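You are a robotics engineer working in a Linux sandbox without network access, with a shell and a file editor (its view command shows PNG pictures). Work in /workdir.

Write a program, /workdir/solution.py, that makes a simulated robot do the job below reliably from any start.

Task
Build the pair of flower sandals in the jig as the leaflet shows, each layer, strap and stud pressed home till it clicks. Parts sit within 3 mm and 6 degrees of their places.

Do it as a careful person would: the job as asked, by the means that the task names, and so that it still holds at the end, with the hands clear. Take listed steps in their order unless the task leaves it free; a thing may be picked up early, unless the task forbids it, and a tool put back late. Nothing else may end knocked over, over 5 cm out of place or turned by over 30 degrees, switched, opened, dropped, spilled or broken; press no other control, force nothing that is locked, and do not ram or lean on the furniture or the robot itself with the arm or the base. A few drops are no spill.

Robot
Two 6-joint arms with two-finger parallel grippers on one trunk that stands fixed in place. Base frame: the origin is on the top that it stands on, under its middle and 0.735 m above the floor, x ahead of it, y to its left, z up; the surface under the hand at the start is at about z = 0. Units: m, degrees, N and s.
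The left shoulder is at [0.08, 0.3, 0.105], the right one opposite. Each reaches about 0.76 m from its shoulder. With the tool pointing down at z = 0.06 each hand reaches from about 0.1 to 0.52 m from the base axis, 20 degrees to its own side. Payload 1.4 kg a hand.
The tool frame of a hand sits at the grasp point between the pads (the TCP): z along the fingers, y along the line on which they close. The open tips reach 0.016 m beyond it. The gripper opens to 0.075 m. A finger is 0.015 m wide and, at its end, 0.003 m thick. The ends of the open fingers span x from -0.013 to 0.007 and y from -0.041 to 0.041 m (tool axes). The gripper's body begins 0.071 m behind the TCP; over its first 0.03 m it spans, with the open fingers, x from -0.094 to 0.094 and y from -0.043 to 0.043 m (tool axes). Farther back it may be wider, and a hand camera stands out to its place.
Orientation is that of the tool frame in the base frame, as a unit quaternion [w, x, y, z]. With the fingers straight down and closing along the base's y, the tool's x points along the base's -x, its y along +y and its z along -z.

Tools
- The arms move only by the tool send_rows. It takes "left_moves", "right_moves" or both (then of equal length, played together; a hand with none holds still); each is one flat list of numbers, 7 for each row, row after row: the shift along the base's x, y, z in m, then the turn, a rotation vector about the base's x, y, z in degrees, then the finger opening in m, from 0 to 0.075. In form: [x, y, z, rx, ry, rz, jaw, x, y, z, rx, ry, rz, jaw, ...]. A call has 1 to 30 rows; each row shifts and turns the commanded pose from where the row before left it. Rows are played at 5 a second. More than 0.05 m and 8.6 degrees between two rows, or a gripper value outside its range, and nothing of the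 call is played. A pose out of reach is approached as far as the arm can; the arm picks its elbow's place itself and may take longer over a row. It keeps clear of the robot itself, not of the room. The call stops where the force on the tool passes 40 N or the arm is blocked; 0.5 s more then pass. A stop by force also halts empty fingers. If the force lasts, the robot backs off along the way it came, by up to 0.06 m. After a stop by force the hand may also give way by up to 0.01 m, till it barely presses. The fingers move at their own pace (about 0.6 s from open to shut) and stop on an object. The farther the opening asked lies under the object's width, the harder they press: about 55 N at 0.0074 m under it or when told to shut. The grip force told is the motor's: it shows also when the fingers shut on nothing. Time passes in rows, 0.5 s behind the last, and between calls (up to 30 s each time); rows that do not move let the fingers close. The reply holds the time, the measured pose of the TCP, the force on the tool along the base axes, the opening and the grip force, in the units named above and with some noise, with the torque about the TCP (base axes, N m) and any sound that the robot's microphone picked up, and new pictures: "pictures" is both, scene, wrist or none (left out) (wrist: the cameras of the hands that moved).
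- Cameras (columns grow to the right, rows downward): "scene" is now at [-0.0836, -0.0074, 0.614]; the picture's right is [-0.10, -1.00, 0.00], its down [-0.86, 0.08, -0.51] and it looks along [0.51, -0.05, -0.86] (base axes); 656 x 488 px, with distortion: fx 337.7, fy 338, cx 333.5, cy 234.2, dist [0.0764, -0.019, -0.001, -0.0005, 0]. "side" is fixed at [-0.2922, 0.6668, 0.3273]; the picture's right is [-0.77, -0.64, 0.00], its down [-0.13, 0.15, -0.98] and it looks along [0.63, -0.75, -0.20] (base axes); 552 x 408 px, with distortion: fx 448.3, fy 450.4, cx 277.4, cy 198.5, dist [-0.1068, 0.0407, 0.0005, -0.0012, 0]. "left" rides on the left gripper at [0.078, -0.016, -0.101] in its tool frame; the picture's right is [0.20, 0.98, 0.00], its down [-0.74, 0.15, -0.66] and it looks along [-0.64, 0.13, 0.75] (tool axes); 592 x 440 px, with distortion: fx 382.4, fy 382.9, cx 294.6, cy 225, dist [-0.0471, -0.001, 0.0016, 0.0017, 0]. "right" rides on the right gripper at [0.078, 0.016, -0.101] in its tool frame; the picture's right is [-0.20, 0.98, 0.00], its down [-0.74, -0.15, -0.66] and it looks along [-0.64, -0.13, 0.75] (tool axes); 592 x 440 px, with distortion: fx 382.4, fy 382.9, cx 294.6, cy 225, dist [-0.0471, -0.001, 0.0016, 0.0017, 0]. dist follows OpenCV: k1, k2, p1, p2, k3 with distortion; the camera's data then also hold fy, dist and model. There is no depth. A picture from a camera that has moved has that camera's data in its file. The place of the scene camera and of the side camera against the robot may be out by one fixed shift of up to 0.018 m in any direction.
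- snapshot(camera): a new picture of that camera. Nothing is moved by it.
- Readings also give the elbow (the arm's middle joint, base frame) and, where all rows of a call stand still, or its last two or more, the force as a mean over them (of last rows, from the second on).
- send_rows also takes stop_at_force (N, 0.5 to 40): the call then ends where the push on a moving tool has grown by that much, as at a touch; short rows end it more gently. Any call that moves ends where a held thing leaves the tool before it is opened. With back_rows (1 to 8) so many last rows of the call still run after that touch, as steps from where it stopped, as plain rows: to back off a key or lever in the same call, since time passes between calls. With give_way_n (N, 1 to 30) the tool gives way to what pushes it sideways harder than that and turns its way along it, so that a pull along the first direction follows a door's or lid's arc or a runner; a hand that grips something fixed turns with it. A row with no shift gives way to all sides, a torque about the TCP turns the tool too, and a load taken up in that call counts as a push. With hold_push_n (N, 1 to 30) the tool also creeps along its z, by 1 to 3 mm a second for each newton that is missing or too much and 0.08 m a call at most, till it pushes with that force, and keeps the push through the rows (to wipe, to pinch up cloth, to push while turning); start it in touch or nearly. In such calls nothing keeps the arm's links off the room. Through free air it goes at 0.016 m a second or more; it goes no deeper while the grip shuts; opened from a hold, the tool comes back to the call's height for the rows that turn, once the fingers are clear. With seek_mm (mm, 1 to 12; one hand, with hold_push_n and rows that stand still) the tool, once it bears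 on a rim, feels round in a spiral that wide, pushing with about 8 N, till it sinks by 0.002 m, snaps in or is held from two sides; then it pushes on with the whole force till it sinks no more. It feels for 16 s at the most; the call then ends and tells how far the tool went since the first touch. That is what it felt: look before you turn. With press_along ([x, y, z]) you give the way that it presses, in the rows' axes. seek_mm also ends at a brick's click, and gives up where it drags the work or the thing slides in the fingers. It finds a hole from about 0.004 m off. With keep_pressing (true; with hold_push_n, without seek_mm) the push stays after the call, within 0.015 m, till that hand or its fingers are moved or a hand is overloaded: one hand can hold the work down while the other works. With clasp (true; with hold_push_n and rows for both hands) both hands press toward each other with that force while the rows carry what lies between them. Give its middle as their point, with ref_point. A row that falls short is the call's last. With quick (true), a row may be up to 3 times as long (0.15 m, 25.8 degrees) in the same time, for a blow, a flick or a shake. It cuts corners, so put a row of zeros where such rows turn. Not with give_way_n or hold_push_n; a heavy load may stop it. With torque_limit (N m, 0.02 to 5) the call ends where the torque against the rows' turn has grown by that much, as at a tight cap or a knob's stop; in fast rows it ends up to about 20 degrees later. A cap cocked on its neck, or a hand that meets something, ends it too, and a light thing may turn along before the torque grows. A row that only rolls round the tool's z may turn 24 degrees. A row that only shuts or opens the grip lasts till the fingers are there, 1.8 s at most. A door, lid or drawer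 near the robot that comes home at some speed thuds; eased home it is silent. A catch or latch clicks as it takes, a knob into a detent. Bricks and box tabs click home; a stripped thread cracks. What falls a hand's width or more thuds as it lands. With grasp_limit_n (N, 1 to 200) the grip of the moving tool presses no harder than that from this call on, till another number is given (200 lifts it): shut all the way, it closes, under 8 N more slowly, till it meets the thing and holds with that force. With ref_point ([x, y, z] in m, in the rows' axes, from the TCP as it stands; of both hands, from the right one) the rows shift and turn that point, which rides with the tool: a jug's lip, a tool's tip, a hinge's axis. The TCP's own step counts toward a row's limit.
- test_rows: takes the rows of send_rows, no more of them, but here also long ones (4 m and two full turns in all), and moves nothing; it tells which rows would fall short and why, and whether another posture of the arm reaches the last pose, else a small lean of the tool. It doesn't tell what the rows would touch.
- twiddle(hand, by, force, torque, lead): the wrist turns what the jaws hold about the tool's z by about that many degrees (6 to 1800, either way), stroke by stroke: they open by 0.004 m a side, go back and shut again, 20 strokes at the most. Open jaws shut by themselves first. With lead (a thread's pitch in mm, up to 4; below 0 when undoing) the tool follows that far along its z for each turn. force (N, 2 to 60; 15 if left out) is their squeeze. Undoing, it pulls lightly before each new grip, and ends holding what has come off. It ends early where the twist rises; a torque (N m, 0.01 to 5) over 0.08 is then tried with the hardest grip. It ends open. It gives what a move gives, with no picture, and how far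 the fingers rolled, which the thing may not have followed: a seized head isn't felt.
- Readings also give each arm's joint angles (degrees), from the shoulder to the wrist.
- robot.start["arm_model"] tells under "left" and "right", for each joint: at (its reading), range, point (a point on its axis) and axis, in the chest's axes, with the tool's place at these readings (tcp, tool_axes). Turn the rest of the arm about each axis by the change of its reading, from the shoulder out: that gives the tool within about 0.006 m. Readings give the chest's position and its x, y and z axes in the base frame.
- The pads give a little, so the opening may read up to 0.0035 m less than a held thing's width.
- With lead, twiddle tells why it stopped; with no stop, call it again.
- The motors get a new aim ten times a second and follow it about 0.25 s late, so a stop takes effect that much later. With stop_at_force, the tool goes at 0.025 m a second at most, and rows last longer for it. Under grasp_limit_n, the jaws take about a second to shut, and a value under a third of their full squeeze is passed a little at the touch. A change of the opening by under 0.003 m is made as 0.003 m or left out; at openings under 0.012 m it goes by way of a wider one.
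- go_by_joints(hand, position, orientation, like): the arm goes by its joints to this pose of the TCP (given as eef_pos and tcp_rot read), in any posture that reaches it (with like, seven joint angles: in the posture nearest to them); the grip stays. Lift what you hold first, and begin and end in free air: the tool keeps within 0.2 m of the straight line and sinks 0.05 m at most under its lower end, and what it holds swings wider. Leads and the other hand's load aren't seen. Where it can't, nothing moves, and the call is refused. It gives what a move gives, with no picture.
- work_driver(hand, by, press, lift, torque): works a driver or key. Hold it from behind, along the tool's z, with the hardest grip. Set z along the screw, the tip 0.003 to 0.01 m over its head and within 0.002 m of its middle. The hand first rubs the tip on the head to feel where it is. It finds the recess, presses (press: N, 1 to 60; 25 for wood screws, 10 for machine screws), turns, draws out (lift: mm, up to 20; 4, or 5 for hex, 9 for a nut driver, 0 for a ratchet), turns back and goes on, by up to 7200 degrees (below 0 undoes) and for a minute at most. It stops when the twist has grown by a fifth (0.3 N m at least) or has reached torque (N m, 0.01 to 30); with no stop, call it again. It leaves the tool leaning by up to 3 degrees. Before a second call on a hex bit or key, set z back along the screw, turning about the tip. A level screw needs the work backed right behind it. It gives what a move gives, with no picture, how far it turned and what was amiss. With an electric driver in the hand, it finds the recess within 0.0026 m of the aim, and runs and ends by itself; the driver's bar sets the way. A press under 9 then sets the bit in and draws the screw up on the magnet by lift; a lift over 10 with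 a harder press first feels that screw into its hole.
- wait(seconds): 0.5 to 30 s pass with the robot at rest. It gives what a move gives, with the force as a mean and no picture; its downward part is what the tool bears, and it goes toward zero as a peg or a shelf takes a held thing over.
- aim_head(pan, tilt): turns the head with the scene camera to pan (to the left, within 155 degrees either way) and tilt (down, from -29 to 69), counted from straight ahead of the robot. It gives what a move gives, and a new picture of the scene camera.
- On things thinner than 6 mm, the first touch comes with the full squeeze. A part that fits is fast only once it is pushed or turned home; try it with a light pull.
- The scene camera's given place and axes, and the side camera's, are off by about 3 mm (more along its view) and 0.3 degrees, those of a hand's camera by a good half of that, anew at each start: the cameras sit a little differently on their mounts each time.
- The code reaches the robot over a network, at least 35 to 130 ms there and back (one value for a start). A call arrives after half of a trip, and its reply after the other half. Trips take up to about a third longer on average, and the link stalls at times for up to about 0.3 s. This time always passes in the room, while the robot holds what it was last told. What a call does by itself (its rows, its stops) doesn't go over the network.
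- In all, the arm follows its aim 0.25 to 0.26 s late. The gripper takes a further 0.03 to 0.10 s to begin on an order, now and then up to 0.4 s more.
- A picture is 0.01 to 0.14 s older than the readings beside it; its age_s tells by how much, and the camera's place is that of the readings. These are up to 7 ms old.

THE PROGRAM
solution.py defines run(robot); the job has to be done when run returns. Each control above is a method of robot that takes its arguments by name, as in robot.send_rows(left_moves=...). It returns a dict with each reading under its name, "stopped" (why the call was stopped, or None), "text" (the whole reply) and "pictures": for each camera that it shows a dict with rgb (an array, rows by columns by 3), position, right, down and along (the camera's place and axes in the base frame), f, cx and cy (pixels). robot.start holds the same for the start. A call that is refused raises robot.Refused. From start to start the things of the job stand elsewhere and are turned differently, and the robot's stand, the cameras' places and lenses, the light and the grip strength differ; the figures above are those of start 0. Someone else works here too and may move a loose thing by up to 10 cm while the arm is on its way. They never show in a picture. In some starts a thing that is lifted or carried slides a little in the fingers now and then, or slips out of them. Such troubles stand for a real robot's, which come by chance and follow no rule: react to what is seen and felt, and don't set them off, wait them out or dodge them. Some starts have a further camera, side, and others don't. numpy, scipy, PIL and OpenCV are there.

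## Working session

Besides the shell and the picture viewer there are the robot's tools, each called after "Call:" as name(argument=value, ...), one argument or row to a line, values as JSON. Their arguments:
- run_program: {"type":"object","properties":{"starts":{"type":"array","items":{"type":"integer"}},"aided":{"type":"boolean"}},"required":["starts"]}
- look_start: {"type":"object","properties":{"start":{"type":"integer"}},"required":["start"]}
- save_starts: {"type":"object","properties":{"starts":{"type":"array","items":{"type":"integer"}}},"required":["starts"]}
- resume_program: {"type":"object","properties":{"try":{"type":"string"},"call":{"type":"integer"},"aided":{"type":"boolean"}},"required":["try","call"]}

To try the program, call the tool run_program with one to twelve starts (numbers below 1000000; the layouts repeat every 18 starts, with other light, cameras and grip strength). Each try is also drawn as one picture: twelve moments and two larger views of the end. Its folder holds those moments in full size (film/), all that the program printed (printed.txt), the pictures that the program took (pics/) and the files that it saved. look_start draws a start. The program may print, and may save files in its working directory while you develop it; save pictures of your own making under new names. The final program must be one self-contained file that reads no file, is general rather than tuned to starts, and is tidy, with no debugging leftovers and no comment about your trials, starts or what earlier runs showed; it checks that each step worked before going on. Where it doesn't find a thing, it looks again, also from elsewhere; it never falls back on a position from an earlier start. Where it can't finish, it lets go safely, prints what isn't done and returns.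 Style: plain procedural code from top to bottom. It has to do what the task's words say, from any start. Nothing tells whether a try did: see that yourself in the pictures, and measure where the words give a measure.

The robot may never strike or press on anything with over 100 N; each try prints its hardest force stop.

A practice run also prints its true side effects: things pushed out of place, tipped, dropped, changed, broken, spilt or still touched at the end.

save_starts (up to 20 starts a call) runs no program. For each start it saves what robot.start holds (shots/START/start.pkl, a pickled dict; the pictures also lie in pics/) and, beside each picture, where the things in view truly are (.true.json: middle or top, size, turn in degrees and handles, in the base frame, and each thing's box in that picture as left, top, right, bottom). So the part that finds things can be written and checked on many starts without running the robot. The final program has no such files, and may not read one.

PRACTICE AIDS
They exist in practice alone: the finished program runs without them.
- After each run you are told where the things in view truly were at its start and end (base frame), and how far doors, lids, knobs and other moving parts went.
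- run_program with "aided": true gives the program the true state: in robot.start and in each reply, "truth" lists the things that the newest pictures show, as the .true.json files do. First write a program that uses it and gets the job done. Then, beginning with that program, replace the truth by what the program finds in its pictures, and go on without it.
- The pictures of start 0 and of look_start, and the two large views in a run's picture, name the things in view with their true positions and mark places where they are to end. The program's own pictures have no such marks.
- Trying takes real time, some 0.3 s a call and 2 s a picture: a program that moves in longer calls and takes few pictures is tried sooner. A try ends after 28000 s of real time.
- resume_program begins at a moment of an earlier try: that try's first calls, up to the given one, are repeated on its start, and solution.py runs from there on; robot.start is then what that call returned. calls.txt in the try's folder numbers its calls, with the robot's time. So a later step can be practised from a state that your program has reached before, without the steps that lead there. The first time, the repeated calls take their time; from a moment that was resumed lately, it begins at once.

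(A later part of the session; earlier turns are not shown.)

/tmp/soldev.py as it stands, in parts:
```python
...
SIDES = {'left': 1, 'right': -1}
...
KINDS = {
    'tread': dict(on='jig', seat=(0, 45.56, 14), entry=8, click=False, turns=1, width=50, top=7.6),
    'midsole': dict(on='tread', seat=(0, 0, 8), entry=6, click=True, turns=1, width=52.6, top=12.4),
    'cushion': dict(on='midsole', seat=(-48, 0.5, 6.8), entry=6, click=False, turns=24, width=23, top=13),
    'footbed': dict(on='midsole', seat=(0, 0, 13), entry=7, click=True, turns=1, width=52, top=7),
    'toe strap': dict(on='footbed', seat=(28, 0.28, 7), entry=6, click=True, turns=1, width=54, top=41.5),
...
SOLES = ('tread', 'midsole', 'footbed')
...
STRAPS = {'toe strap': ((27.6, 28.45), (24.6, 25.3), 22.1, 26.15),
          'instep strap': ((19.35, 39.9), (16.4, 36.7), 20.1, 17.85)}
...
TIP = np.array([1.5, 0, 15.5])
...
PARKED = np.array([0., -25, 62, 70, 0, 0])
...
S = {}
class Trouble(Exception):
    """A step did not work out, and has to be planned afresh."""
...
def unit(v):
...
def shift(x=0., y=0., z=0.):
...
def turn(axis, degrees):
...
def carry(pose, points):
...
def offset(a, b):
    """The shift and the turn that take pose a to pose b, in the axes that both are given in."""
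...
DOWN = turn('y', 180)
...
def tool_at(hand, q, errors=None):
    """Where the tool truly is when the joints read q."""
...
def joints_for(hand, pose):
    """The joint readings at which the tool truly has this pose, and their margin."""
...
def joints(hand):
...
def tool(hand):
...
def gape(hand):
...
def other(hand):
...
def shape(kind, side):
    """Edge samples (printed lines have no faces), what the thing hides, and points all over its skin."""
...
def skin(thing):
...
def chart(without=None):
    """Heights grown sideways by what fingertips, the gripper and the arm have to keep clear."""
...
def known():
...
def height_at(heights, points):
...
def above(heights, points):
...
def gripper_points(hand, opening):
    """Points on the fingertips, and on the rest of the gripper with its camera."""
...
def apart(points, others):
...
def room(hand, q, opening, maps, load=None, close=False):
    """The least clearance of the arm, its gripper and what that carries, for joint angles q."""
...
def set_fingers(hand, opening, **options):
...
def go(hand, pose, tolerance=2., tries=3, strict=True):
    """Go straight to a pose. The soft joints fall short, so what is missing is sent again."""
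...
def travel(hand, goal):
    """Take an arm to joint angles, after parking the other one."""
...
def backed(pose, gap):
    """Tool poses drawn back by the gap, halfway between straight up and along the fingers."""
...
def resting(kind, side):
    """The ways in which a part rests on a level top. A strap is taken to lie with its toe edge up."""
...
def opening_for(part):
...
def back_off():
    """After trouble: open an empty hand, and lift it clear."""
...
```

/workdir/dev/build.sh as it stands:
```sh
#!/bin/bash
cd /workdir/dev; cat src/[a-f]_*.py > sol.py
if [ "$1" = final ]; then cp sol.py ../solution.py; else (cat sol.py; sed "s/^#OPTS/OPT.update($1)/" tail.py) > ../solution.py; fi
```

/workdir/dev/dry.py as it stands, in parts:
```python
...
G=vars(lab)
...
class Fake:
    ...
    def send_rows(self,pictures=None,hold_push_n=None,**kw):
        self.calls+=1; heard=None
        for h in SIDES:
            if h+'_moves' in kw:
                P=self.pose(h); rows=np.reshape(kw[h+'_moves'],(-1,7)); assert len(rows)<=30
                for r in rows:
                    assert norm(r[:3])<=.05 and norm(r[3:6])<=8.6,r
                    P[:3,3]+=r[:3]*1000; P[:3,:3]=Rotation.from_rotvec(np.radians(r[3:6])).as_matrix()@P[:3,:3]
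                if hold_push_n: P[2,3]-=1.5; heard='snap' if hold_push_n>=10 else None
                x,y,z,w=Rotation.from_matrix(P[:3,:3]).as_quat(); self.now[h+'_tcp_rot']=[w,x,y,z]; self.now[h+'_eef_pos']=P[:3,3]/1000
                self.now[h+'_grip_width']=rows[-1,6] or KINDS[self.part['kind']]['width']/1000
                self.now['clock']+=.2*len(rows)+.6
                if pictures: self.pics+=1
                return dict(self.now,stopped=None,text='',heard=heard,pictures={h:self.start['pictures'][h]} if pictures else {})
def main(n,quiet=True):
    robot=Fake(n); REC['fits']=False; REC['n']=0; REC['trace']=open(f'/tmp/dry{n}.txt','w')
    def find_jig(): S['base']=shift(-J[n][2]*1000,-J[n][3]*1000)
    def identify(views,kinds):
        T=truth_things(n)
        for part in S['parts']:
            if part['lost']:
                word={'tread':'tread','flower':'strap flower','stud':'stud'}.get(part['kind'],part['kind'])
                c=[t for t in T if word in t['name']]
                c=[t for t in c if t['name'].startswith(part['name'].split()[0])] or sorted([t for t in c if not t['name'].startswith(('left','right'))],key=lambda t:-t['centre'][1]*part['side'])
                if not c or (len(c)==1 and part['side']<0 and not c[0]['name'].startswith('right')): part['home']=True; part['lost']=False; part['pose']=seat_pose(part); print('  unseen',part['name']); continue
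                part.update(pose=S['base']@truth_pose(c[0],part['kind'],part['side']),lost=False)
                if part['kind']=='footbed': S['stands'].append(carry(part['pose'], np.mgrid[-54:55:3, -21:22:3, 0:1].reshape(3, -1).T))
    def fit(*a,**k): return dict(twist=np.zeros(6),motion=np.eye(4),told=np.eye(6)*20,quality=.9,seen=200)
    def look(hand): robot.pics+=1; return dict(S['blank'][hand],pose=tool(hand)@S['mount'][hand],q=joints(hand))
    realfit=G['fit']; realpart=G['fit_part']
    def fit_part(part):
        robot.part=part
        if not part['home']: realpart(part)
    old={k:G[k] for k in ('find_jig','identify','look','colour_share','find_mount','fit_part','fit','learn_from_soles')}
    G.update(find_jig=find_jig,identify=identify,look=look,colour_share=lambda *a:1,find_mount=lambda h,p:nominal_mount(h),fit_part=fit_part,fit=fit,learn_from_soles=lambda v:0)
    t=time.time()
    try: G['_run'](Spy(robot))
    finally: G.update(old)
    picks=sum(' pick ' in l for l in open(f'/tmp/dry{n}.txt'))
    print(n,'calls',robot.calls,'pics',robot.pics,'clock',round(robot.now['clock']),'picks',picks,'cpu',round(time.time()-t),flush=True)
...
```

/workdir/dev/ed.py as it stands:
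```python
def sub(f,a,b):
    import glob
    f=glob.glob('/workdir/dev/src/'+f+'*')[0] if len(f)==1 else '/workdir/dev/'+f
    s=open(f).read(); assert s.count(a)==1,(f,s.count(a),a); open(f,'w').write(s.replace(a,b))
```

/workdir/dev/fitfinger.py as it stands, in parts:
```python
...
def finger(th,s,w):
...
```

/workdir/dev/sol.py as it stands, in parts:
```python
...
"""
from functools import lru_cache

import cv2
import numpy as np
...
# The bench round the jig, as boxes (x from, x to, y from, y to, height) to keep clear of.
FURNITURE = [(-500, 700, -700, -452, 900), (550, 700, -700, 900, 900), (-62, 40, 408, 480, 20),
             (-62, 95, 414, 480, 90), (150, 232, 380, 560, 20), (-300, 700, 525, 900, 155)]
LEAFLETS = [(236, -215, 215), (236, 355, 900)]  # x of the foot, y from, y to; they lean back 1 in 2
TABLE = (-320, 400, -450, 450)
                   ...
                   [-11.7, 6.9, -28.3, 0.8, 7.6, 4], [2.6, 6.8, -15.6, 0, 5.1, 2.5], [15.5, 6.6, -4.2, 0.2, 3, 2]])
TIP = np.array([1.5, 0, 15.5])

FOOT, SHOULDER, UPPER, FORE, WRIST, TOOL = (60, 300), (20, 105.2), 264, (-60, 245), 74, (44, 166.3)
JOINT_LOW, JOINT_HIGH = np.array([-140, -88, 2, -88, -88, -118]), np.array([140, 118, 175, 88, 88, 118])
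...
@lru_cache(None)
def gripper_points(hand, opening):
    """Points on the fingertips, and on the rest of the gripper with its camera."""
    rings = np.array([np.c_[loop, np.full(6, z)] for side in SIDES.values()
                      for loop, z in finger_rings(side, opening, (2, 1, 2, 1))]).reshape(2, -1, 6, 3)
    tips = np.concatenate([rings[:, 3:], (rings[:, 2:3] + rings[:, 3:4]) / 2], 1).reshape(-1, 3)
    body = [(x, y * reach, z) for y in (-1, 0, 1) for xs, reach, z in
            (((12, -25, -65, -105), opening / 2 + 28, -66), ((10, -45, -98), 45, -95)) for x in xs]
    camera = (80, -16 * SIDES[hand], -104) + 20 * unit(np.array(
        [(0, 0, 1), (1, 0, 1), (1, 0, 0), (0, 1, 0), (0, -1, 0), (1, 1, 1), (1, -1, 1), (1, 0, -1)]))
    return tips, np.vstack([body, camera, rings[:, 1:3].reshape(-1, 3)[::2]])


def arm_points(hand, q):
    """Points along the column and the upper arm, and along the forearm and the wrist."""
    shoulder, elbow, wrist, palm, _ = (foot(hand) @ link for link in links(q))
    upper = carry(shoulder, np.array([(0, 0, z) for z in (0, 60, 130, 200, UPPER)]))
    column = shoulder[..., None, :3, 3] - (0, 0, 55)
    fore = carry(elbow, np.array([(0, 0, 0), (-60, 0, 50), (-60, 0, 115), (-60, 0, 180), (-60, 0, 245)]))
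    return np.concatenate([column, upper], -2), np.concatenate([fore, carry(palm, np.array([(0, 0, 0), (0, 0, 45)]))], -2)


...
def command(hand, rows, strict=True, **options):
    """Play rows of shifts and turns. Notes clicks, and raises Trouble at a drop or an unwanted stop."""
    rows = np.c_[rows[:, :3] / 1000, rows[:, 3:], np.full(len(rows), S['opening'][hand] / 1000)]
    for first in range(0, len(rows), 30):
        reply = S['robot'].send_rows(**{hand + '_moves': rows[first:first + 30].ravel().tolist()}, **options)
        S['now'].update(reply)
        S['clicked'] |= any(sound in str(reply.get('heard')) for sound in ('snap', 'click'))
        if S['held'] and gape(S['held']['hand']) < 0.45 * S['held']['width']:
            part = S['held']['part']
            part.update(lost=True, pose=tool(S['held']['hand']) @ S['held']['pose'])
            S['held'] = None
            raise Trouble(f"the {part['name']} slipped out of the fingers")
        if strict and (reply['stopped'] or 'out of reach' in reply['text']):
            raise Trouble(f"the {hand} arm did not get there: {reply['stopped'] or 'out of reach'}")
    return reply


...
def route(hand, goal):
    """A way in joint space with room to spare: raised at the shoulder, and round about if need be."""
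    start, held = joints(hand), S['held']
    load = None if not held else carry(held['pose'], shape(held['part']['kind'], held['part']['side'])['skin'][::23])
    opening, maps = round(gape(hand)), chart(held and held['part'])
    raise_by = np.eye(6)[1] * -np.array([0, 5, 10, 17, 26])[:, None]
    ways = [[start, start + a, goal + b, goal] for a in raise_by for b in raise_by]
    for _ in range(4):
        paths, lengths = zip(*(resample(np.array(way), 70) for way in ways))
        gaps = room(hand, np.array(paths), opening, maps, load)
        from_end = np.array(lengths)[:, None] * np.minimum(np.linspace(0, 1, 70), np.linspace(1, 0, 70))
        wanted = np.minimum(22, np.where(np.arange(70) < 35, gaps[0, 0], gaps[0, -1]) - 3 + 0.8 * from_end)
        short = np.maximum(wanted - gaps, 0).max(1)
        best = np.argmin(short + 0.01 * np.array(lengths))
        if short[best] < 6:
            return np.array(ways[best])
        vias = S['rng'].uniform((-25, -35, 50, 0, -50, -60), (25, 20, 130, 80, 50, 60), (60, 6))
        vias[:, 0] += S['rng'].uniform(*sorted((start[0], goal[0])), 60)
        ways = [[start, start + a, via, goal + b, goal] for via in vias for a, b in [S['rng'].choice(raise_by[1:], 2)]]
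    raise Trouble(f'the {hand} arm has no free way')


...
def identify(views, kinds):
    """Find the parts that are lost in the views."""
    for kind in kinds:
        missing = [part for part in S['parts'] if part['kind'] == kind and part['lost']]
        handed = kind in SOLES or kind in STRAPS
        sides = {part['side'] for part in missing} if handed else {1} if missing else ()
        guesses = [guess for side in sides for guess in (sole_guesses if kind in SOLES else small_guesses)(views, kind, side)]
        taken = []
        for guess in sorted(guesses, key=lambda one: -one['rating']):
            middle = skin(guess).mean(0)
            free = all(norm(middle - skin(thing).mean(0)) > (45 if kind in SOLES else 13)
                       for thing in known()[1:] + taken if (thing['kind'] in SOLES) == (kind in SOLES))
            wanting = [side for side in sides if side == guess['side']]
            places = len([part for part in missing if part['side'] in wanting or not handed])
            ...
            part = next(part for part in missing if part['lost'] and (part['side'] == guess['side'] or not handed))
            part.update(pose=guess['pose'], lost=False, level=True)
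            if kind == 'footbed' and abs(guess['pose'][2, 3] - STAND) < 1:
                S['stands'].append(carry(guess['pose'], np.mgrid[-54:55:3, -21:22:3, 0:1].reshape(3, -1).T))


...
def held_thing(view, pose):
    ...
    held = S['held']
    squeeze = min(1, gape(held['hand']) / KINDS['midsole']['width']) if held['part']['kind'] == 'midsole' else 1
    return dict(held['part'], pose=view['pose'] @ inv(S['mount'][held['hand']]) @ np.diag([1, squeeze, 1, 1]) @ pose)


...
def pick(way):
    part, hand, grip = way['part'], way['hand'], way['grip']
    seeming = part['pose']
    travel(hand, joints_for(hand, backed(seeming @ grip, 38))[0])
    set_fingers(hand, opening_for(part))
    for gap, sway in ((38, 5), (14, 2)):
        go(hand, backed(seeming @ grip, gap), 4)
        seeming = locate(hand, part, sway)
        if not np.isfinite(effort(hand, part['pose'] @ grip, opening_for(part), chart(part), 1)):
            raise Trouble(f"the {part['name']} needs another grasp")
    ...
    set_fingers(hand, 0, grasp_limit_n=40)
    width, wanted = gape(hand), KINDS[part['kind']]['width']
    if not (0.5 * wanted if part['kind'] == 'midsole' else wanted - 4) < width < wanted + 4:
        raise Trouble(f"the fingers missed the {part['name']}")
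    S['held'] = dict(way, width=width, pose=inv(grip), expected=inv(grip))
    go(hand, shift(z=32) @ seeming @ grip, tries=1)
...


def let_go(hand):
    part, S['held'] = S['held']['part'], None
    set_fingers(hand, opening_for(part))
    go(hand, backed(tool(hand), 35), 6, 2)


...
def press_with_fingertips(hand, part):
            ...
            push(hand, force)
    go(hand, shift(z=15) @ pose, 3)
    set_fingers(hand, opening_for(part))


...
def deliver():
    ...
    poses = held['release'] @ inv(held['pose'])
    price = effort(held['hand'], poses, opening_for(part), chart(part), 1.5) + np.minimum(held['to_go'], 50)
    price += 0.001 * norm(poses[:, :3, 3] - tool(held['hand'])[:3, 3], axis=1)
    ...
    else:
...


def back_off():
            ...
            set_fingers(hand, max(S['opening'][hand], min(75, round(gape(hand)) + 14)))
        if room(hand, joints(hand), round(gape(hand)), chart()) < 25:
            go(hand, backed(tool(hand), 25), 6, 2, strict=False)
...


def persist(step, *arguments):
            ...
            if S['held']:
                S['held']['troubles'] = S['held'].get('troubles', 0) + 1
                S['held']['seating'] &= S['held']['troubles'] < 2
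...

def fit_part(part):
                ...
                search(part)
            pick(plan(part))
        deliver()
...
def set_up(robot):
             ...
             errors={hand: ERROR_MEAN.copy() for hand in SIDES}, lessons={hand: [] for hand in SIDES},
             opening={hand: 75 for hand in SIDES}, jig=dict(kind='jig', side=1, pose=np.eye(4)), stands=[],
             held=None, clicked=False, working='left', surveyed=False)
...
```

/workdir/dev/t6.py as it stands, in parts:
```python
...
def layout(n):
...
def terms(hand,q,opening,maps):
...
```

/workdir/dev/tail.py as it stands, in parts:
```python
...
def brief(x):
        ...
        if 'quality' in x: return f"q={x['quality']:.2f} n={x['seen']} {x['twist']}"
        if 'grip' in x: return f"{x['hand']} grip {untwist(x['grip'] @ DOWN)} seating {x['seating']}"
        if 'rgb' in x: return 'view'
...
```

```bash
cd /workdir/dev; cat > src/e_plan.py <<'EOF'
# ---------------------------------------------------------------- planning grasps and regrasps

def grip_pose(point, yaw, tilt, lean=0., skew=0.):
    """The tool with its tips at a point of a part. A tilt below 0 lowers the camera; a lean lowers a finger."""
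    return shift(*point) @ turn('z', yaw) @ turn('y', tilt) @ turn('x', lean) @ turn('z', skew) @ DOWN @ shift(*-TIP)


@lru_cache(None)
def grasps(kind, side):
    """Ways to hold a part: the tool's pose in its frame, the width between the fingers, a price, the use.

    'seat' grasps can seat it, 'move' grasps turn it over or round, 'rescue' grasps get it out of awkward places.
    """
    width, found = KINDS[kind]['width'], []
    if kind in SOLES:
        for (x, y, wider), tilt, yaw in product(((-15, 3, 0), (-40, 0.9, 1), (29, 0.3, 15)), (0, -15, -30, 14, 28), (0, 180)):
            z = (3 if kind == 'midsole' else 1.5) + 5.4 * abs(np.sin(np.radians(tilt)))
            found.append((grip_pose((x, y * side, z), yaw, tilt), width + wider, abs(tilt) / 25 + (wider > 0),
                          'rescue' if wider or tilt > 20 else 'seat'))
    elif kind in STRAPS:
        for (tilt, z, price), yaw in product(((0, 2.5, 0), (-12, 3, 1), (12, 3, 1), (41, 1, 0), (45, 1, 0.3), (-53, 1, 0.3),
                                              (68, 1.5, 0.2), (-68, 1.5, 0.2), (90, 2, 0), (-90, 2, 0)), (0, 180)):
            found.append((grip_pose((0, 0, z), yaw, tilt), width, price, 'seat' if abs(tilt) < 20 else 'move'))
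        for tilt, way, yaw, lean, skew in product(range(57, 136, 11), (1, -1), (0, 180), (0, 8, -8, 16, -16), (0, 12, -12)):
            found.append((grip_pose((0, 0, 2), yaw, way * tilt, lean, skew), width,
                          abs(tilt - 90) / 60 + abs(lean) / 8 + abs(skew) / 10, 'rescue'))
    else:
        z, yaws = {'cushion': (7.3, range(0, 360, 15)), 'flower': (1.2, range(18, 360, 36)), 'stud': (2, range(0, 360, 15))}[kind]
        for tilt, yaw in product((0, -15, -30, -42, 15, 30), yaws):
            lifted = z + (5.4 * abs(np.sin(np.radians(tilt))) if kind != 'cushion' else 0)
            usual = tilt in (0, -15) and (kind == 'flower' or yaw % 30 == 0)
            found.append((grip_pose((0, 0, lifted), yaw, tilt), width, abs(tilt) / 12, 'seat' if usual else 'rescue'))
    return tuple(map(np.array, zip(*found)))


def parent(part):
    carrier = KINDS[part['kind']]['on']
    return next(thing for thing in [S['jig']] + S['parts']
                if thing['kind'] == carrier and (carrier == 'jig' or thing['side'] == part['side']))


def seat_pose(part):
    (x, y, z), below = KINDS[part['kind']]['seat'], parent(part)
    return (below['pose'] if below['home'] else seat_pose(below)) @ shift(x, y * part['side'], z)


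def effort(hand, poses, opening, maps, slack=0.):
    """A price for having the tool at each of the poses and just back from it; infinite where it can't be."""
    flat, opening = poses.reshape(-1, 4, 4), np.broadcast_to(opening, poses.shape[:-2]).ravel()
    (q, margin), (q_back, margin_back) = joints_for(hand, flat), joints_for(hand, backed(flat, BACK))
    margin = np.minimum(margin, margin_back + 2)
    price = np.full(len(flat), np.inf)
    ok = np.flatnonzero(margin > 4 - 2 * slack)
    for at, least in ((q, 0.5 - slack), (q_back, 6 - 2 * slack)):
        if len(ok):
            ok = ok[room(hand, at[ok], opening[ok], maps, close=True) > least]
    if len(ok):
        crowded = above(maps['wide'], carry(flat[ok], np.concatenate(gripper_points(hand, opening[ok]), -2))) < -1
        price[ok] = np.maximum(22 - margin[ok], 0) / 14 + 0.5 * crowded
    return price.reshape(poses.shape[:-2])


def free_spots(part, maps, count):
    """Random places on the table for the part: the poses to let go of it in, and those it comes to rest in."""
    rng, rests, tries = S['rng'], resting(part['kind'], part['side']), 12 * count
    if part['kind'] in STRAPS:
        rests = [rests[0], rests[0] @ turn('z', 180), rests[1], rests[1]]
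    place = shift(rng.uniform(S['base'][0, 3] + 130, 200, tries), rng.uniform(-400, 360, tries))
    place = place @ turn('z', rng.uniform(0, 360, tries))
    which = rng.integers(len(rests), size=tries)
    rest, standing = np.array(rests)[which], which > 1
    release = place @ shift(z=0.8 + 0.8 * standing) @ rest @ turn('y', standing * rng.choice((-4, 4), tries))
    points = carry(release, shape(part['kind'], part['side'])['skin'][::29])
    points += 5 * unit(points - points.mean(1, keepdims=True))
    clear = np.flatnonzero(height_at(maps['wide'], points).max(1) == 0)[:count]
    return release[clear], (place @ rest)[clear]


def plan(part, spare):
    """The cheapest way from where the part is to its seat, with regrasps on the table if need be.

    The fingers open by the spare beyond the part's width. Gives the first grasp and the price of going
    on from each place where it could end, or None.
    """
    maps, (grips, widths, prices, uses) = chart(part), grasps(part['kind'], part['side'])
    openings, turns = np.minimum(widths + spare, 75), KINDS[part['kind']]['turns']
    seats = seat_pose(part) @ turn('z', np.arange(turns) * 360 / turns)
    release, rest = free_spots(part, maps, 1200 if part['kind'] in STRAPS else 400)
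    release, rest = np.concatenate([seats, release]), np.concatenate([seats, rest])
    ways, first, put, take = [], [], [], []
    for hand in S['hands']:
        here = effort(hand, part['pose'] @ grips, openings, maps) + prices
        chosen = np.union1d(np.flatnonzero(uses != 'rescue'), [i for i in np.argsort(here)[:6] if here[i] < np.inf])
        chosen = chosen.astype(int)
        ways += [(hand, i) for i in chosen]
        first.append(here[chosen])
        put.append(effort(hand, release[:, None] @ grips[chosen], openings[chosen], maps))
        put[-1][:turns, uses[chosen] != 'seat'] = np.inf
        take.append(effort(hand, rest[turns:, None] @ grips[chosen], openings[chosen], maps) + prices[chosen])
    first, put, take = np.hstack(first), np.hstack(put), np.hstack(take)
    to_go = np.r_[np.zeros(turns), np.full(len(release) - turns, np.inf)]
    for _ in range(5):
        onward = (put + to_go[:, None]).min(0)
        to_go[turns:] = 4 + (take + onward).min(1)
    if (first + onward).min() == np.inf:
        return None
    hand, i = ways[np.argmin(first + onward)]
    return dict(part=part, hand=hand, grip=grips[i], width=widths[i], opening=round(openings[i]),
                seating=uses[i] == 'seat', release=release, rest=rest, to_go=to_go, troubles=0)


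def next_move(part):
    """A plan for the part or, where it can't be had, one that takes a neighbour out of its way."""
    way = plan(part, 15) or plan(part, 8)
    neighbours = [thing for thing in known() if thing is not part and not thing['home']]
    for thing in sorted(neighbours, key=lambda one: apart(skin(one)[::5], skin(part)[::5])):
        if not way and apart(skin(thing)[::5], skin(part)[::5]) < 60:
            way = plan(thing, 15) or plan(thing, 8)
            if way:
                near = norm(way['rest'][:, :2, 3] - part['pose'][:2, 3], axis=1) < 150
                way.update(seating=False, to_go=way['to_go'] + 20 * near)
    if not way:
        raise Trouble(f"no grasp of the {part['name']} leads to its seat")
    return way


EOF
python - <<'EOF'
from ed import sub
sub('a',"from functools import lru_cache\n","from functools import lru_cache\nfrom itertools import product\n")
sub('a',"(550, 700, -700, 900, 900)","(440, 700, -700, 900, 900)")
sub('a',"[(236, -215, 215), (236, 355, 900)]","[(238, -213, 213), (238, 362, 900)]")
sub('a',"TIP = np.array([1.5, 0, 15.5])\n","TIP = np.array([1.5, 0, 15.5])\nBACK = 35  # how far from a grasp the hand comes and goes in a straight line\n")
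sub('c','''def gripper_points(hand, opening):
    """Points on the fingertips, and on the rest of the gripper with its camera."""''','''def gripper_shape(hand, opening):
    """Points on the fingertips, and on the rest of the gripper with its camera."""''')
sub('c','''def arm_points(hand, q):''','''def gripper_points(hand, openings):
    share = np.asarray(openings)[..., None, None] / 75
    return [shut + share * (wide - shut) for shut, wide in zip(gripper_shape(hand, 0), gripper_shape(hand, 75))]


def arm_points(hand, q):''')
sub('c',"opening, maps = round(gape(hand)), chart(","opening, maps = gape(hand), chart(")
sub('f',"""    seeming = part['pose']
    travel(hand, joints_for(hand, backed(seeming @ grip, 38))[0])
    set_fingers(hand, opening_for(part))
    for gap, sway in ((38, 5), (14, 2)):""","""    seeming = part['pose']
    set_fingers(hand, way['opening'])
    travel(hand, joints_for(hand, backed(seeming @ grip, BACK))[0])
    for gap, sway in ((BACK, 5), (14, 2)):""")
sub('f',"grip, opening_for(part), chart(part), 1)):","grip, way['opening'], chart(part), 1.5)):")
sub('f',"width, wanted = gape(hand), KINDS[part['kind']]['width']","width, wanted = gape(hand), way['width']")
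sub('f',"S['held'] = dict(way, width=width, pose","S['held'] = dict(way, gripped=width, pose")
sub('c',"0.45 * S['held']['width']","0.45 * S['held']['gripped']")
sub('f',"gape(held['hand']) / KINDS['midsole']['width']","gape(held['hand']) / held['width']")
sub('f',"""    part, S['held'] = S['held']['part'], None
    set_fingers(hand, opening_for(part))
    go(hand, backed(tool(hand), 35), 6, 2)""","""    opening, S['held'] = S['held']['opening'], None
    set_fingers(hand, opening)
    go(hand, backed(tool(hand), BACK), 6, 2)""")
sub('f',"    go(hand, shift(z=15) @ pose, 3)\n    set_fingers(hand, opening_for(part))\n","    go(hand, shift(z=25) @ pose, 3)\n")
sub('f',"poses, opening_for(part), chart(part), 1.5)","poses, held['opening'], chart(part), 1.5)")
sub('f',"S['held']['troubles'] = S['held'].get('troubles', 0) + 1","S['held']['troubles'] += 1")
sub('f',"pick(plan(part))","pick(next_move(part))")
sub('f',"pose=np.eye(4)), stands","pose=np.eye(4), home=True), stands")
sub('f',"room(hand, joints(hand), round(gape(hand)), chart())","room(hand, joints(hand), gape(hand), chart())")
sub('d',"""            part.update(pose=guess['pose'], lost=False, level=True)
""","""            if kind in STRAPS and part['pose'] is not None:
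                # Its ends look alike: take the way round that it has had to turn less for.
                guess['pose'] = min((guess['pose'], guess['pose'] @ turn('z', 180)), key=lambda one: norm(offset(part['pose'], one)[3:]))
            part.update(pose=guess['pose'], lost=False, level=True)
""")
sub('dry.py',"rows[-1,6] or KINDS[self.part['kind']]['width']/1000","rows[-1,6] or self.width/1000")
sub('dry.py',"""        robot.part=part
        if not part['home']: realpart(part)""","""        if not part['home']: realpart(part)
    realpick=G['pick']
    def pick(way): robot.width=way['width']; realpick(way)""")
sub('dry.py',"'fit','learn_from_soles')}","'fit','learn_from_soles','pick')}")
sub('dry.py',"G.update(find_jig=find_jig,","G.update(pick=pick,find_jig=find_jig,")
sub('tail.py',"return f\"{x['hand']} grip","return f\"{x['part']['name']} {x['hand']} grip")
EOF
./build.sh; cat > dryall.sh <<'EOF'
cd /workdir/dev; (OMP_NUM_THREADS=1 timeout 570 python dry.py 0 1 2 3 4 5 6 7 8 > /tmp/a.txt 2>&1 &  OMP_NUM_THREADS=1 timeout 570 python dry.py 9 10 11 12 13 14 15 16 17 > /tmp/b.txt 2>&1; wait); cat /tmp/a.txt /tmp/b.txt | grep -v "^giving\|^Both\|^Not done" | uniq -c | cut -c5-130
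EOF
bash dryall.sh
```

```text
  8 no grasp of the left instep strap leads to its seat
  1 0 calls 345 pics 125 clock 619 picks 17 cpu 22
  8 no grasp of the left cushion leads to its seat
  1 1 calls 140 pics 61 clock 304 picks 4 cpu 20
  3 the left toe strap gets no nearer to its seat
  5 no grasp of the left toe strap leads to its seat
  1 2 calls 565 pics 198 clock 882 picks 36 cpu 34
  1   unseen right instep strap
  8 no grasp of the right tread leads to its seat
  1 3 calls 58 pics 28 clock 143 picks 1 cpu 3
  8 no grasp of the right tread leads to its seat
  1 4 calls 75 pics 43 clock 215 picks 1 cpu 7
  8 no grasp of the left instep strap leads to its seat
  1 5 calls 345 pics 124 clock 615 picks 17 cpu 24
  8 no grasp of the left instep strap leads to its seat
  1 6 calls 318 pics 116 clock 565 picks 15 cpu 21
  1 the left arm has no free way
  8 no grasp of the left instep strap leads to its seat
  1 7 calls 385 pics 156 clock 727 picks 17 cpu 24
  8 no grasp of the left instep strap leads to its seat
  1 8 calls 332 pics 120 clock 595 picks 16 cpu 19
  8 no grasp of the left instep strap leads to its seat
  1 9 calls 346 pics 125 clock 613 picks 17 cpu 21
  1 the right arm has no free way
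  8 no grasp of the left instep strap leads to its seat
  1 10 calls 345 pics 144 clock 656 picks 15 cpu 21
  8 no grasp of the left instep strap leads to its seat
  1 11 calls 300 pics 115 clock 547 picks 14 cpu 21
  8 no grasp of the right tread leads to its seat
  1 12 calls 71 pics 41 clock 202 picks 1 cpu 12
  8 no grasp of the left instep strap leads to its seat
  1 13 calls 345 pics 125 clock 608 picks 17 cpu 24
  8 no grasp of the left instep strap leads to its seat
  1 14 calls 355 pics 127 clock 628 picks 18 cpu 22
  8 no grasp of the right cushion leads to its seat
  1 15 calls 170 pics 70 clock 357 picks 6 cpu 13
  8 no grasp of the left instep strap leads to its seat
  1 16 calls 305 pics 113 clock 550 picks 14 cpu 19
  8 no grasp of the left instep strap leads to its seat
  1 17 calls 368 pics 132 clock 641 picks 19 cpu 20
```

```bash
cd /workdir/dev; cat > t10.py <<'EOF'
from t6 import *
def why(part,poses,label):
    maps,(grips,widths,prices,uses)=chart(part),grasps(part['kind'],part['side']); op=np.minimum(widths+8,75)
    for h in SIDES:
        P=poses@grips; q,m=joints_for(h,P); t=terms(h,q,op,maps); qb,mb=joints_for(h,backed(P,35)); tb=terms(h,qb,op,maps).min(1)
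        sc=np.minimum(np.minimum(m-4,mb-2),np.minimum(t.min(1)-.5,tb-6))
        if label=='seat': sc[uses!='seat']=-999
        i=sc.argmax(); print('  ',label,h,'n',(sc>0).sum(),'best',i,uses[i],round(m[i]),round(mb[i]),t[i].round(),round(tb[i]),q[i].round())
for n,k in eval(sys.argv[1]):
    layout(n); S['hands']=list(SIDES)
    for p in S['parts'][:k]: p.update(pose=seat_pose(p),home=True,lost=False)
    part=S['parts'][k]; print(n,part['name'],(inv(S['base'])@part['pose'])[:2,3])
    why(part,part['pose'],'take'); why(part,seat_pose(part),'seat')
EOF
python t10.py "[(6,10),(1,4),(3,1),(4,1),(12,1),(15,5),(2,8)]" | cut -c1-170
```

```text
6 left instep strap [357.5 229.6]
   take left n 60 best 315 rescue 43 35 [  8.  48. 108. 135. 419. 449.] 43 [-13.  11. 115.  45.  -6. -28.]
   take right n 1 best 394 rescue 8 3 [  4.  10.  45. 219.  56.  53.] 37 [  72.   69.   33.   61.   28. -110.]
   seat left n 2 best 0 seat 19 12 [  3.  23.  53. 176. 224. 240.] 37 [-46.  30.  81.  69.  -0. -46.]
   seat right n 2 best 0 seat 18 10 [  2.  23.  53. 180. 209. 226.] 38 [48. 33. 77. 70.  0. 48.]
1 left cushion [603. 197.]
   take left n 0 best 16 seat -9 -9 [-12.   4.  58. 118. 496. 495.] 5 [ -8.  74.  14.  92.  -0. -43.]
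   take right n 0 best 121 rescue -9 -9 [-16.  -0.  38. 188. 258. 238.] 11 [  51.   80.   14.   70.   26. -122.]
   seat left n 8 best 2 seat 25 18 [  2.  42.  93. 190. 182. 258.] 37 [-49.  21.  97.  63.  -0. -79.]
   seat right n 8 best 8 seat 23 15 [  2.  42.  93. 170. 151. 178.] 37 [ 63.  27.  87.  65.  -0. -57.]
3 right tread [ 222. -355.]
   take left n 0 best 18 rescue -9 -9 [-28. -32.   4. 135. -12.  65.] -8 [-69.  81.  14.  93.  27. -73.]
   take right n 6 best 20 rescue 38 29 [  1.  42.  81.  20. 524. 493.] 23 [-11.  -1. 131.  50.  -0. -17.]
   seat left n 0 best 1 seat -9 -9 [-19.  20.  71. 136. -18.  31.] -15 [-76.  73.  14.  93.   0. 104.]
   seat right n 3 best 2 seat 33 35 [  2.  40. 102.  11. 414. 447.] 13 [ 19. -20. 142.  44.   5.  18.]
4 right tread [ 222. -317.]
   take left n 0 best 16 rescue -9 -9 [-27. -20.  28. 134. -11.  54.] -6 [-71.  78.  14.  93.  13. -71.]
   take right n 4 best 20 rescue 38 29 [  2.  42.  81.   9. 491. 489.] 13 [ -4.  -2. 132.  50.  -0.  -4.]
   seat left n 0 best 4 seat 14 2 [  2.  36.  92. 190.   1.  60.] -4 [-75.  58.  40.  74. -29. -73.]
   seat right n 4 best 4 seat 27 33 [  2.  36.  92.  40. 361. 388.] 35 [ 40. -27. 148.  35.  19.  36.]
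12 right tread [ 279. -310.]
   take left n 0 best 29 rescue -9 -9 [-29. -12.  19. 173.  -7.  -4.] -12 [-79.  79.  14.  81. -28. 103.]
   take right n 9 best 24 rescue 27 32 [  2.  36. 101.  19. 489. 477.] 7 [ -3. -20. 148.  21.  -2.  -3.]
   seat left n 0 best 4 seat 0 -9 [  2.  36.  92. 170.  30.  96.] 25 [-70.  67.  23.  79. -28. -67.]
   seat right n 4 best 4 seat 33 38 [  2.  36.  92.  67. 377. 403.] 36 [ 31. -16. 142.  28.  15.  28.]
15 right cushion [ 149. -133.]
   take left n 42 best 19 rescue 19 12 [  7.  45.  65. 201.  45.  87.] 42 [-73.  44.  68.  69.  -0. -75.]
   take right n 69 best 6 seat 27 25 [  7.  48.  99.  53. 282. 305.] 42 [ 76. -15. 142.  54.  -0. -91.]
   seat left n 0 best 16 seat -9 -11 [-2. 26. 77. 91. 29. 71.] 34 [-72.  71.  14.  96.   0.  48.]
   seat right n 9 best 10 seat 9 9 [  2.  42.  93.  71. 324. 367.] 37 [  41.  -11.  132.   60.   -0. -109.]
2 left toe strap [414.6 -60.5]
   take left n 37 best 368 rescue 32 26 [  8.  45.  85. 221. 218. 229.] 43 [-47.  47.  61.  56. -14. -43.]
   take right n 47 best 308 rescue 30 23 [  9.  49. 109. 198. 312. 322.] 44 [33. 37. 76. 58.  7. 36.]
   seat left n 0 best 0 seat -9 -9 [ -3.  37.  89. 128.  64. 149.] 20 [-62.  73.  14.  93.  -0. -62.]
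   seat right n 3 best 0 seat 26 18 [  2.  43.  94.  80. 504. 480.] 38 [  1.  12. 106.  62.   0.   1.]
```

```bash
cd /workdir/dev; python - <<'EOF'
from ed import sub
sub('c',"""    idle = np.vstack([*arm_points(other(hand), joints(other(hand))),
                      carry(tool(other(hand)), np.array([(-44, 0, -90), (60, 0, -100), (-10, 0, -15)]))])
""","""    idle = np.vstack([*arm_points(other(hand), PARKED),
                      carry(tool_at(other(hand), PARKED), np.array([(-44, 0, -90), (60, 0, -100), (-10, 0, -15)]))])
""")
sub('c','''"""The least clearance of the arm, its gripper and what that carries, for joint angles q."""''','''"""The least clearance of the arm, its gripper and what that carries, while the other arm is parked."""''')
sub('a',"[(238, -213, 213), (238, 362, 900)]","[(240, -211, 211), (240, 363, 900)]")
sub('c',"np.minimum(2 * (x - x0) + 10, 290)","np.minimum(2 * (x - x0) + 4, 290)")
EOF
./build.sh; cat > t11.py <<'EOF'
from t6 import *
layout(0)
for kind in STRAPS:
  lie,stand=resting(kind,1)
  print(kind)
  for t,yaw in ((38,0),(41,0),(44,0),(47,0),(-47,180),(-50,180),(-53,180),(-56,180)):
    row=[]
    for x0 in (0,3,5):
      G=grip_pose((x0,0,1),yaw,t)
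      for P in (lie,shift(z=1.6)@stand@turn('y',-4)):
        z=[]
        for h in SIDES:
          tips,body=gripper_points(h,KINDS[kind]['width']+15); z.append(min(carry(P@G,tips)[:,2].min(),carry(P@G,body)[:,2].min()))
        row.append(np.round(z,0))
    print('  ',t,*row)
EOF
python t11.py
```

```text
toe strap
   38 [0. 1.] [5. 5.] [3. 4.] [6. 6.] [5. 6.] [6. 6.]
   41 [1. 1.] [5. 5.] [4. 4.] [5. 5.] [6. 6.] [6. 6.]
   44 [2. 2.] [3. 3.] [5. 5.] [3. 3.] [7. 7.] [3. 3.]
   47 [2. 2.] [-4. -4.] [5. 5.] [-4. -4.] [7. 7.] [-4. -4.]
   -47 [-11. -11.] [5. 5.] [-8. -8.] [5. 5.] [-6. -6.] [5. 5.]
   -50 [-4. -4.] [5. 5.] [-2. -2.] [5. 5.] [0. 0.] [5. 5.]
   -53 [2. 2.] [5. 5.] [5. 5.] [5. 5.] [7. 7.] [5. 5.]
   -56 [2. 2.] [0. 0.] [5. 5.] [1. 1.] [7. 7.] [1. 1.]
instep strap
   38 [-2. -1.] [5. 5.] [1. 2.] [6. 6.] [3. 4.] [6. 6.]
   41 [-0. -0.] [5. 5.] [3. 3.] [5. 5.] [5. 5.] [6. 6.]
   44 [-0. -0.] [3. 3.] [3. 3.] [3. 3.] [5. 5.] [3. 3.]
   47 [0. 0.] [-4. -4.] [3. 3.] [-4. -4.] [5. 5.] [-4. -4.]
   -47 [-15. -15.] [5. 5.] [-12. -12.] [5. 5.] [-10. -10.] [5. 5.]
   -50 [-8. -8.] [5. 5.] [-5. -5.] [5. 5.] [-3. -3.] [5. 5.]
   -53 [-1. -1.] [5. 5.] [2. 2.] [5. 5.] [4. 4.] [5. 5.]
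   -56 [1. 1.] [0. 0.] [3. 3.] [1. 1.] [5. 5.] [1. 1.]
```

```bash
cd /workdir/dev; python - <<'EOF'
from ed import sub
sub('e',"""abs(tilt) / 25 + (wider > 0),
                          'rescue' if wider or tilt > 20 else 'seat'))""","""abs(tilt) / 25 + 1.5 * (wider > 0), 'seat'))""")
sub('e',"""        for (tilt, z, price), yaw in product(((0, 2.5, 0), (-12, 3, 1), (12, 3, 1), (41, 1, 0), (45, 1, 0.3), (-53, 1, 0.3),
                                              (68, 1.5, 0.2), (-68, 1.5, 0.2), (90, 2, 0), (-90, 2, 0)), (0, 180)):
            found.append((grip_pose((0, 0, z), yaw, tilt), width, price, 'seat' if abs(tilt) < 20 else 'move'))
""","""        for (x, z, tilt, price), yaw in product(((0, 2.5, 0, 0), (0, 3, -12, 1), (0, 3, 12, 1), (3, 1, 41, 0), (-3, 1, -54, 0.3),
                                                 (1, 1.5, 68, 0.2), (-1, 1.5, -68, 0.2), (0, 2, 90, 0), (0, 2, -90, 0)), (0, 180)):
            found.append((turn('z', yaw) @ grip_pose((x, 0, z), 0, tilt), width, price, 'seat' if abs(tilt) < 20 else 'move'))
""")
sub('e',"""        for tilt, yaw in product((0, -15, -30, -42, 15, 30), yaws):
            lifted = z + (5.4 * abs(np.sin(np.radians(tilt))) if kind != 'cushion' else 0)
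            usual = tilt in (0, -15) and (kind == 'flower' or yaw % 30 == 0)
            found.append((grip_pose((0, 0, lifted), yaw, tilt), width, abs(tilt) / 12, 'seat' if usual else 'rescue'))
""","""        for tilt, yaw, lean in product((0, -15, -30, -42, 15, 30), yaws, (0,) if kind == 'flower' else (0, 10, -10)):
            lifted = z + (5.4 * abs(np.sin(np.radians(tilt))) + abs(lean) / 5 if kind != 'cushion' else 0)
            usual = tilt in (0, -15) and not lean and (kind == 'flower' or yaw % 30 == 0)
            found.append((grip_pose((0, 0, lifted), yaw, tilt, lean), width, abs(tilt) / 12 + abs(lean) / 4,
                          'seat' if usual else 'rescue'))
""")
sub('e',"rng, rests, tries = S['rng'], resting","rng, rests, tries = np.random.default_rng(S['troubles']), resting")
sub('e',"height_at(maps['wide'], points)","height_at(maps['tight'], points)")
sub('e',"points += 5 * unit","points += 6 * unit")
sub('e',"1200 if part['kind'] in STRAPS else 400","1600 if part['kind'] in STRAPS else 400")
sub('f',"clicked=False, working","clicked=False, troubles=0, working")
sub('f',"""            print(trouble)
            back_off()
""","""            print(trouble)
            S['troubles'] += 1
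            back_off()
""")
EOF
./build.sh; bash dryall.sh
```

```text
  8 the left flower does not go in
  1 0 calls 773 pics 210 clock 1220 picks 26 cpu 25
  8 no grasp of the left toe strap leads to its seat
  1 1 calls 225 pics 88 clock 422 picks 9 cpu 19
  1 the left arm has no free way
  8 the left flower does not go in
  1 2 calls 863 pics 263 clock 1419 picks 30 cpu 33
  1 the right arm has no free way
  1   unseen right instep strap
  8 the left flower does not go in
  1 3 calls 733 pics 204 clock 1175 picks 23 cpu 25
  1 the right arm has no free way
  1 the left arm has no free way
  8 the left flower does not go in
  1 4 calls 795 pics 236 clock 1252 picks 26 cpu 30
  8 the left flower does not go in
  1 5 calls 814 pics 224 clock 1289 picks 29 cpu 29
  8 the left flower does not go in
  1 6 calls 773 pics 213 clock 1210 picks 26 cpu 24
  8 the left flower does not go in
  1 7 calls 785 pics 215 clock 1248 picks 27 cpu 26
  8 no grasp of the left instep strap leads to its seat
  1 8 calls 306 pics 113 clock 567 picks 14 cpu 25
  8 the left flower does not go in
  1 9 calls 795 pics 220 clock 1244 picks 28 cpu 27
  1 the right arm has no free way
  8 the left flower does not go in
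  1 10 calls 817 pics 239 clock 1297 picks 28 cpu 27
  1 the left arm has no free way
  8 the left flower does not go in
  1 11 calls 825 pics 251 clock 1344 picks 28 cpu 29
  8 the left flower does not go in
  1 12 calls 777 pics 216 clock 1173 picks 27 cpu 29
  8 the left flower does not go in
  1 13 calls 786 pics 214 clock 1241 picks 27 cpu 25
  8 the left flower does not go in
  1 14 calls 777 pics 213 clock 1226 picks 26 cpu 27
  8 the left flower does not go in
  1 15 calls 795 pics 219 clock 1245 picks 28 cpu 30
  8 the left flower does not go in
  1 16 calls 776 pics 211 clock 1220 picks 26 cpu 25
  8 the left flower does not go in
  1 17 calls 786 pics 216 clock 1236 picks 27 cpu 26
```

```bash
cd /workdir/dev; python - <<'EOF'
from ed import sub
sub('dry.py',"if hold_push_n: P[2,3]-=1.5;","if hold_push_n: P[2,3]-=(KINDS[S['held']['part']['kind']]['entry']-2.5)*(hold_push_n==5);")
EOF
python t10.py "[(1,8),(8,10)]" | cut -c1-170; grep -B4 -h "no free way" /tmp/dry{2,3,4,10,11}.txt | grep -v "go \|fingers" | cut -c1-150 | head -40
```

```text
1 left toe strap [614.4 276.3]
   take left n 0 best 306 rescue -9 -10 [ -5.  -2.  95. 138. 565. 512.] 23 [-4. 73. 14. 95. 11. 93.]
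   take right n 0 best 6 move -9 -9 [-23. -15.  50. 206. 308. 310.] 1 [ 40.  80.  14.  49. -36. -26.]
   seat left n 2 best 0 seat 15 7 [  2.  43.  94. 167. 243. 250.] 38 [-42.  38.  69.  73.  -0. -42.]
   seat right n 2 best 0 seat 13 5 [  3.  43.  94. 164. 230. 238.] 38 [44. 40. 65. 75.  0. 44.]
8 left instep strap [566.3 200.9]
   take left n 0 best 211 rescue -9 -9 [ -2.  12.  90.  94. 502. 493.] 27 [ -8.  73.  14.  92.   3. -29.]
   take right n 0 best 68 rescue -9 -9 [ -7.   4.  49. 216. 244. 229.] 24 [  53.   80.   14.   59.   20. -123.]
   seat left n 2 best 0 seat 19 12 [  3.  23.  53. 176. 226. 242.] 38 [-46.  30.  81.  69.  -0. -46.]
   seat right n 2 best 0 seat 17 10 [  3.  23.  53. 180. 208. 225.] 38 [48. 34. 76. 71.  0. 48.]
  43  140.2     travel right [  0. -25.  62.  70.   0.   0.] 0.0s
  44  144.0     travel left [-52.8  22.2  76.4  79.1  18.5 -12.2] 0.1s
  44  144.0     TROUBLE travel the left arm has no free way
--
   9   43.6   errors [ 0.   0.   0.  -0.   0.   0.   0.5  0.5  0.  -0.   0.  -0.  -0.   0.  -0.   0.  -0.  -0. ]
   9   43.6   calibrate right
  10   48.2     travel left [  0. -25.  62.  70.   0.   0.] 0.0s
  11   52.6     travel right [ 17.7   6.4 101.2  78.8 -10.6  80.6] 0.1s
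  11   52.6     TROUBLE travel the right arm has no free way
--
  26   97.6     travel right [-13.7  24.4  69.   78.7  -0.2  82.8] 0.0s
  27  102.6     travel right [ 44.7 -22.  126.2  63.6 -24.8  10.2] 0.0s
  27  102.6     TROUBLE travel the right arm has no free way
--
  28  106.2     travel right [  0. -25.  62.  70.   0.   0.] 0.0s
  29  110.4     travel left [-40.5  30.1  72.2  78.3  44.1 -24.1] 0.1s
  30  115.2     travel left [-65.5  32.4  59.4  78.    6.   73.2] 0.0s
  32  123.4     travel left [ -74.   -11.   117.5   35.8   -6.  -107.3] 0.1s
  32  123.4     TROUBLE travel the left arm has no free way
--
  22   86.8     travel right [  3.5  -9.2 117.5  65.3   5.5  46. ] 0.0s
  23   89.6     travel right [ 72.9 -12.2 110.7  69.6  -4.2  66.4] 0.0s
  23   89.6     TROUBLE travel the right arm has no free way
--
  40  132.8     travel right [  0. -25.  62.  70.   0.   0.] 0.0s
  41  137.4     travel left [-59.8  26.3  86.2  57.3  51.3 -31.4] 0.1s
  41  137.4     TROUBLE travel the left arm has no free way
```

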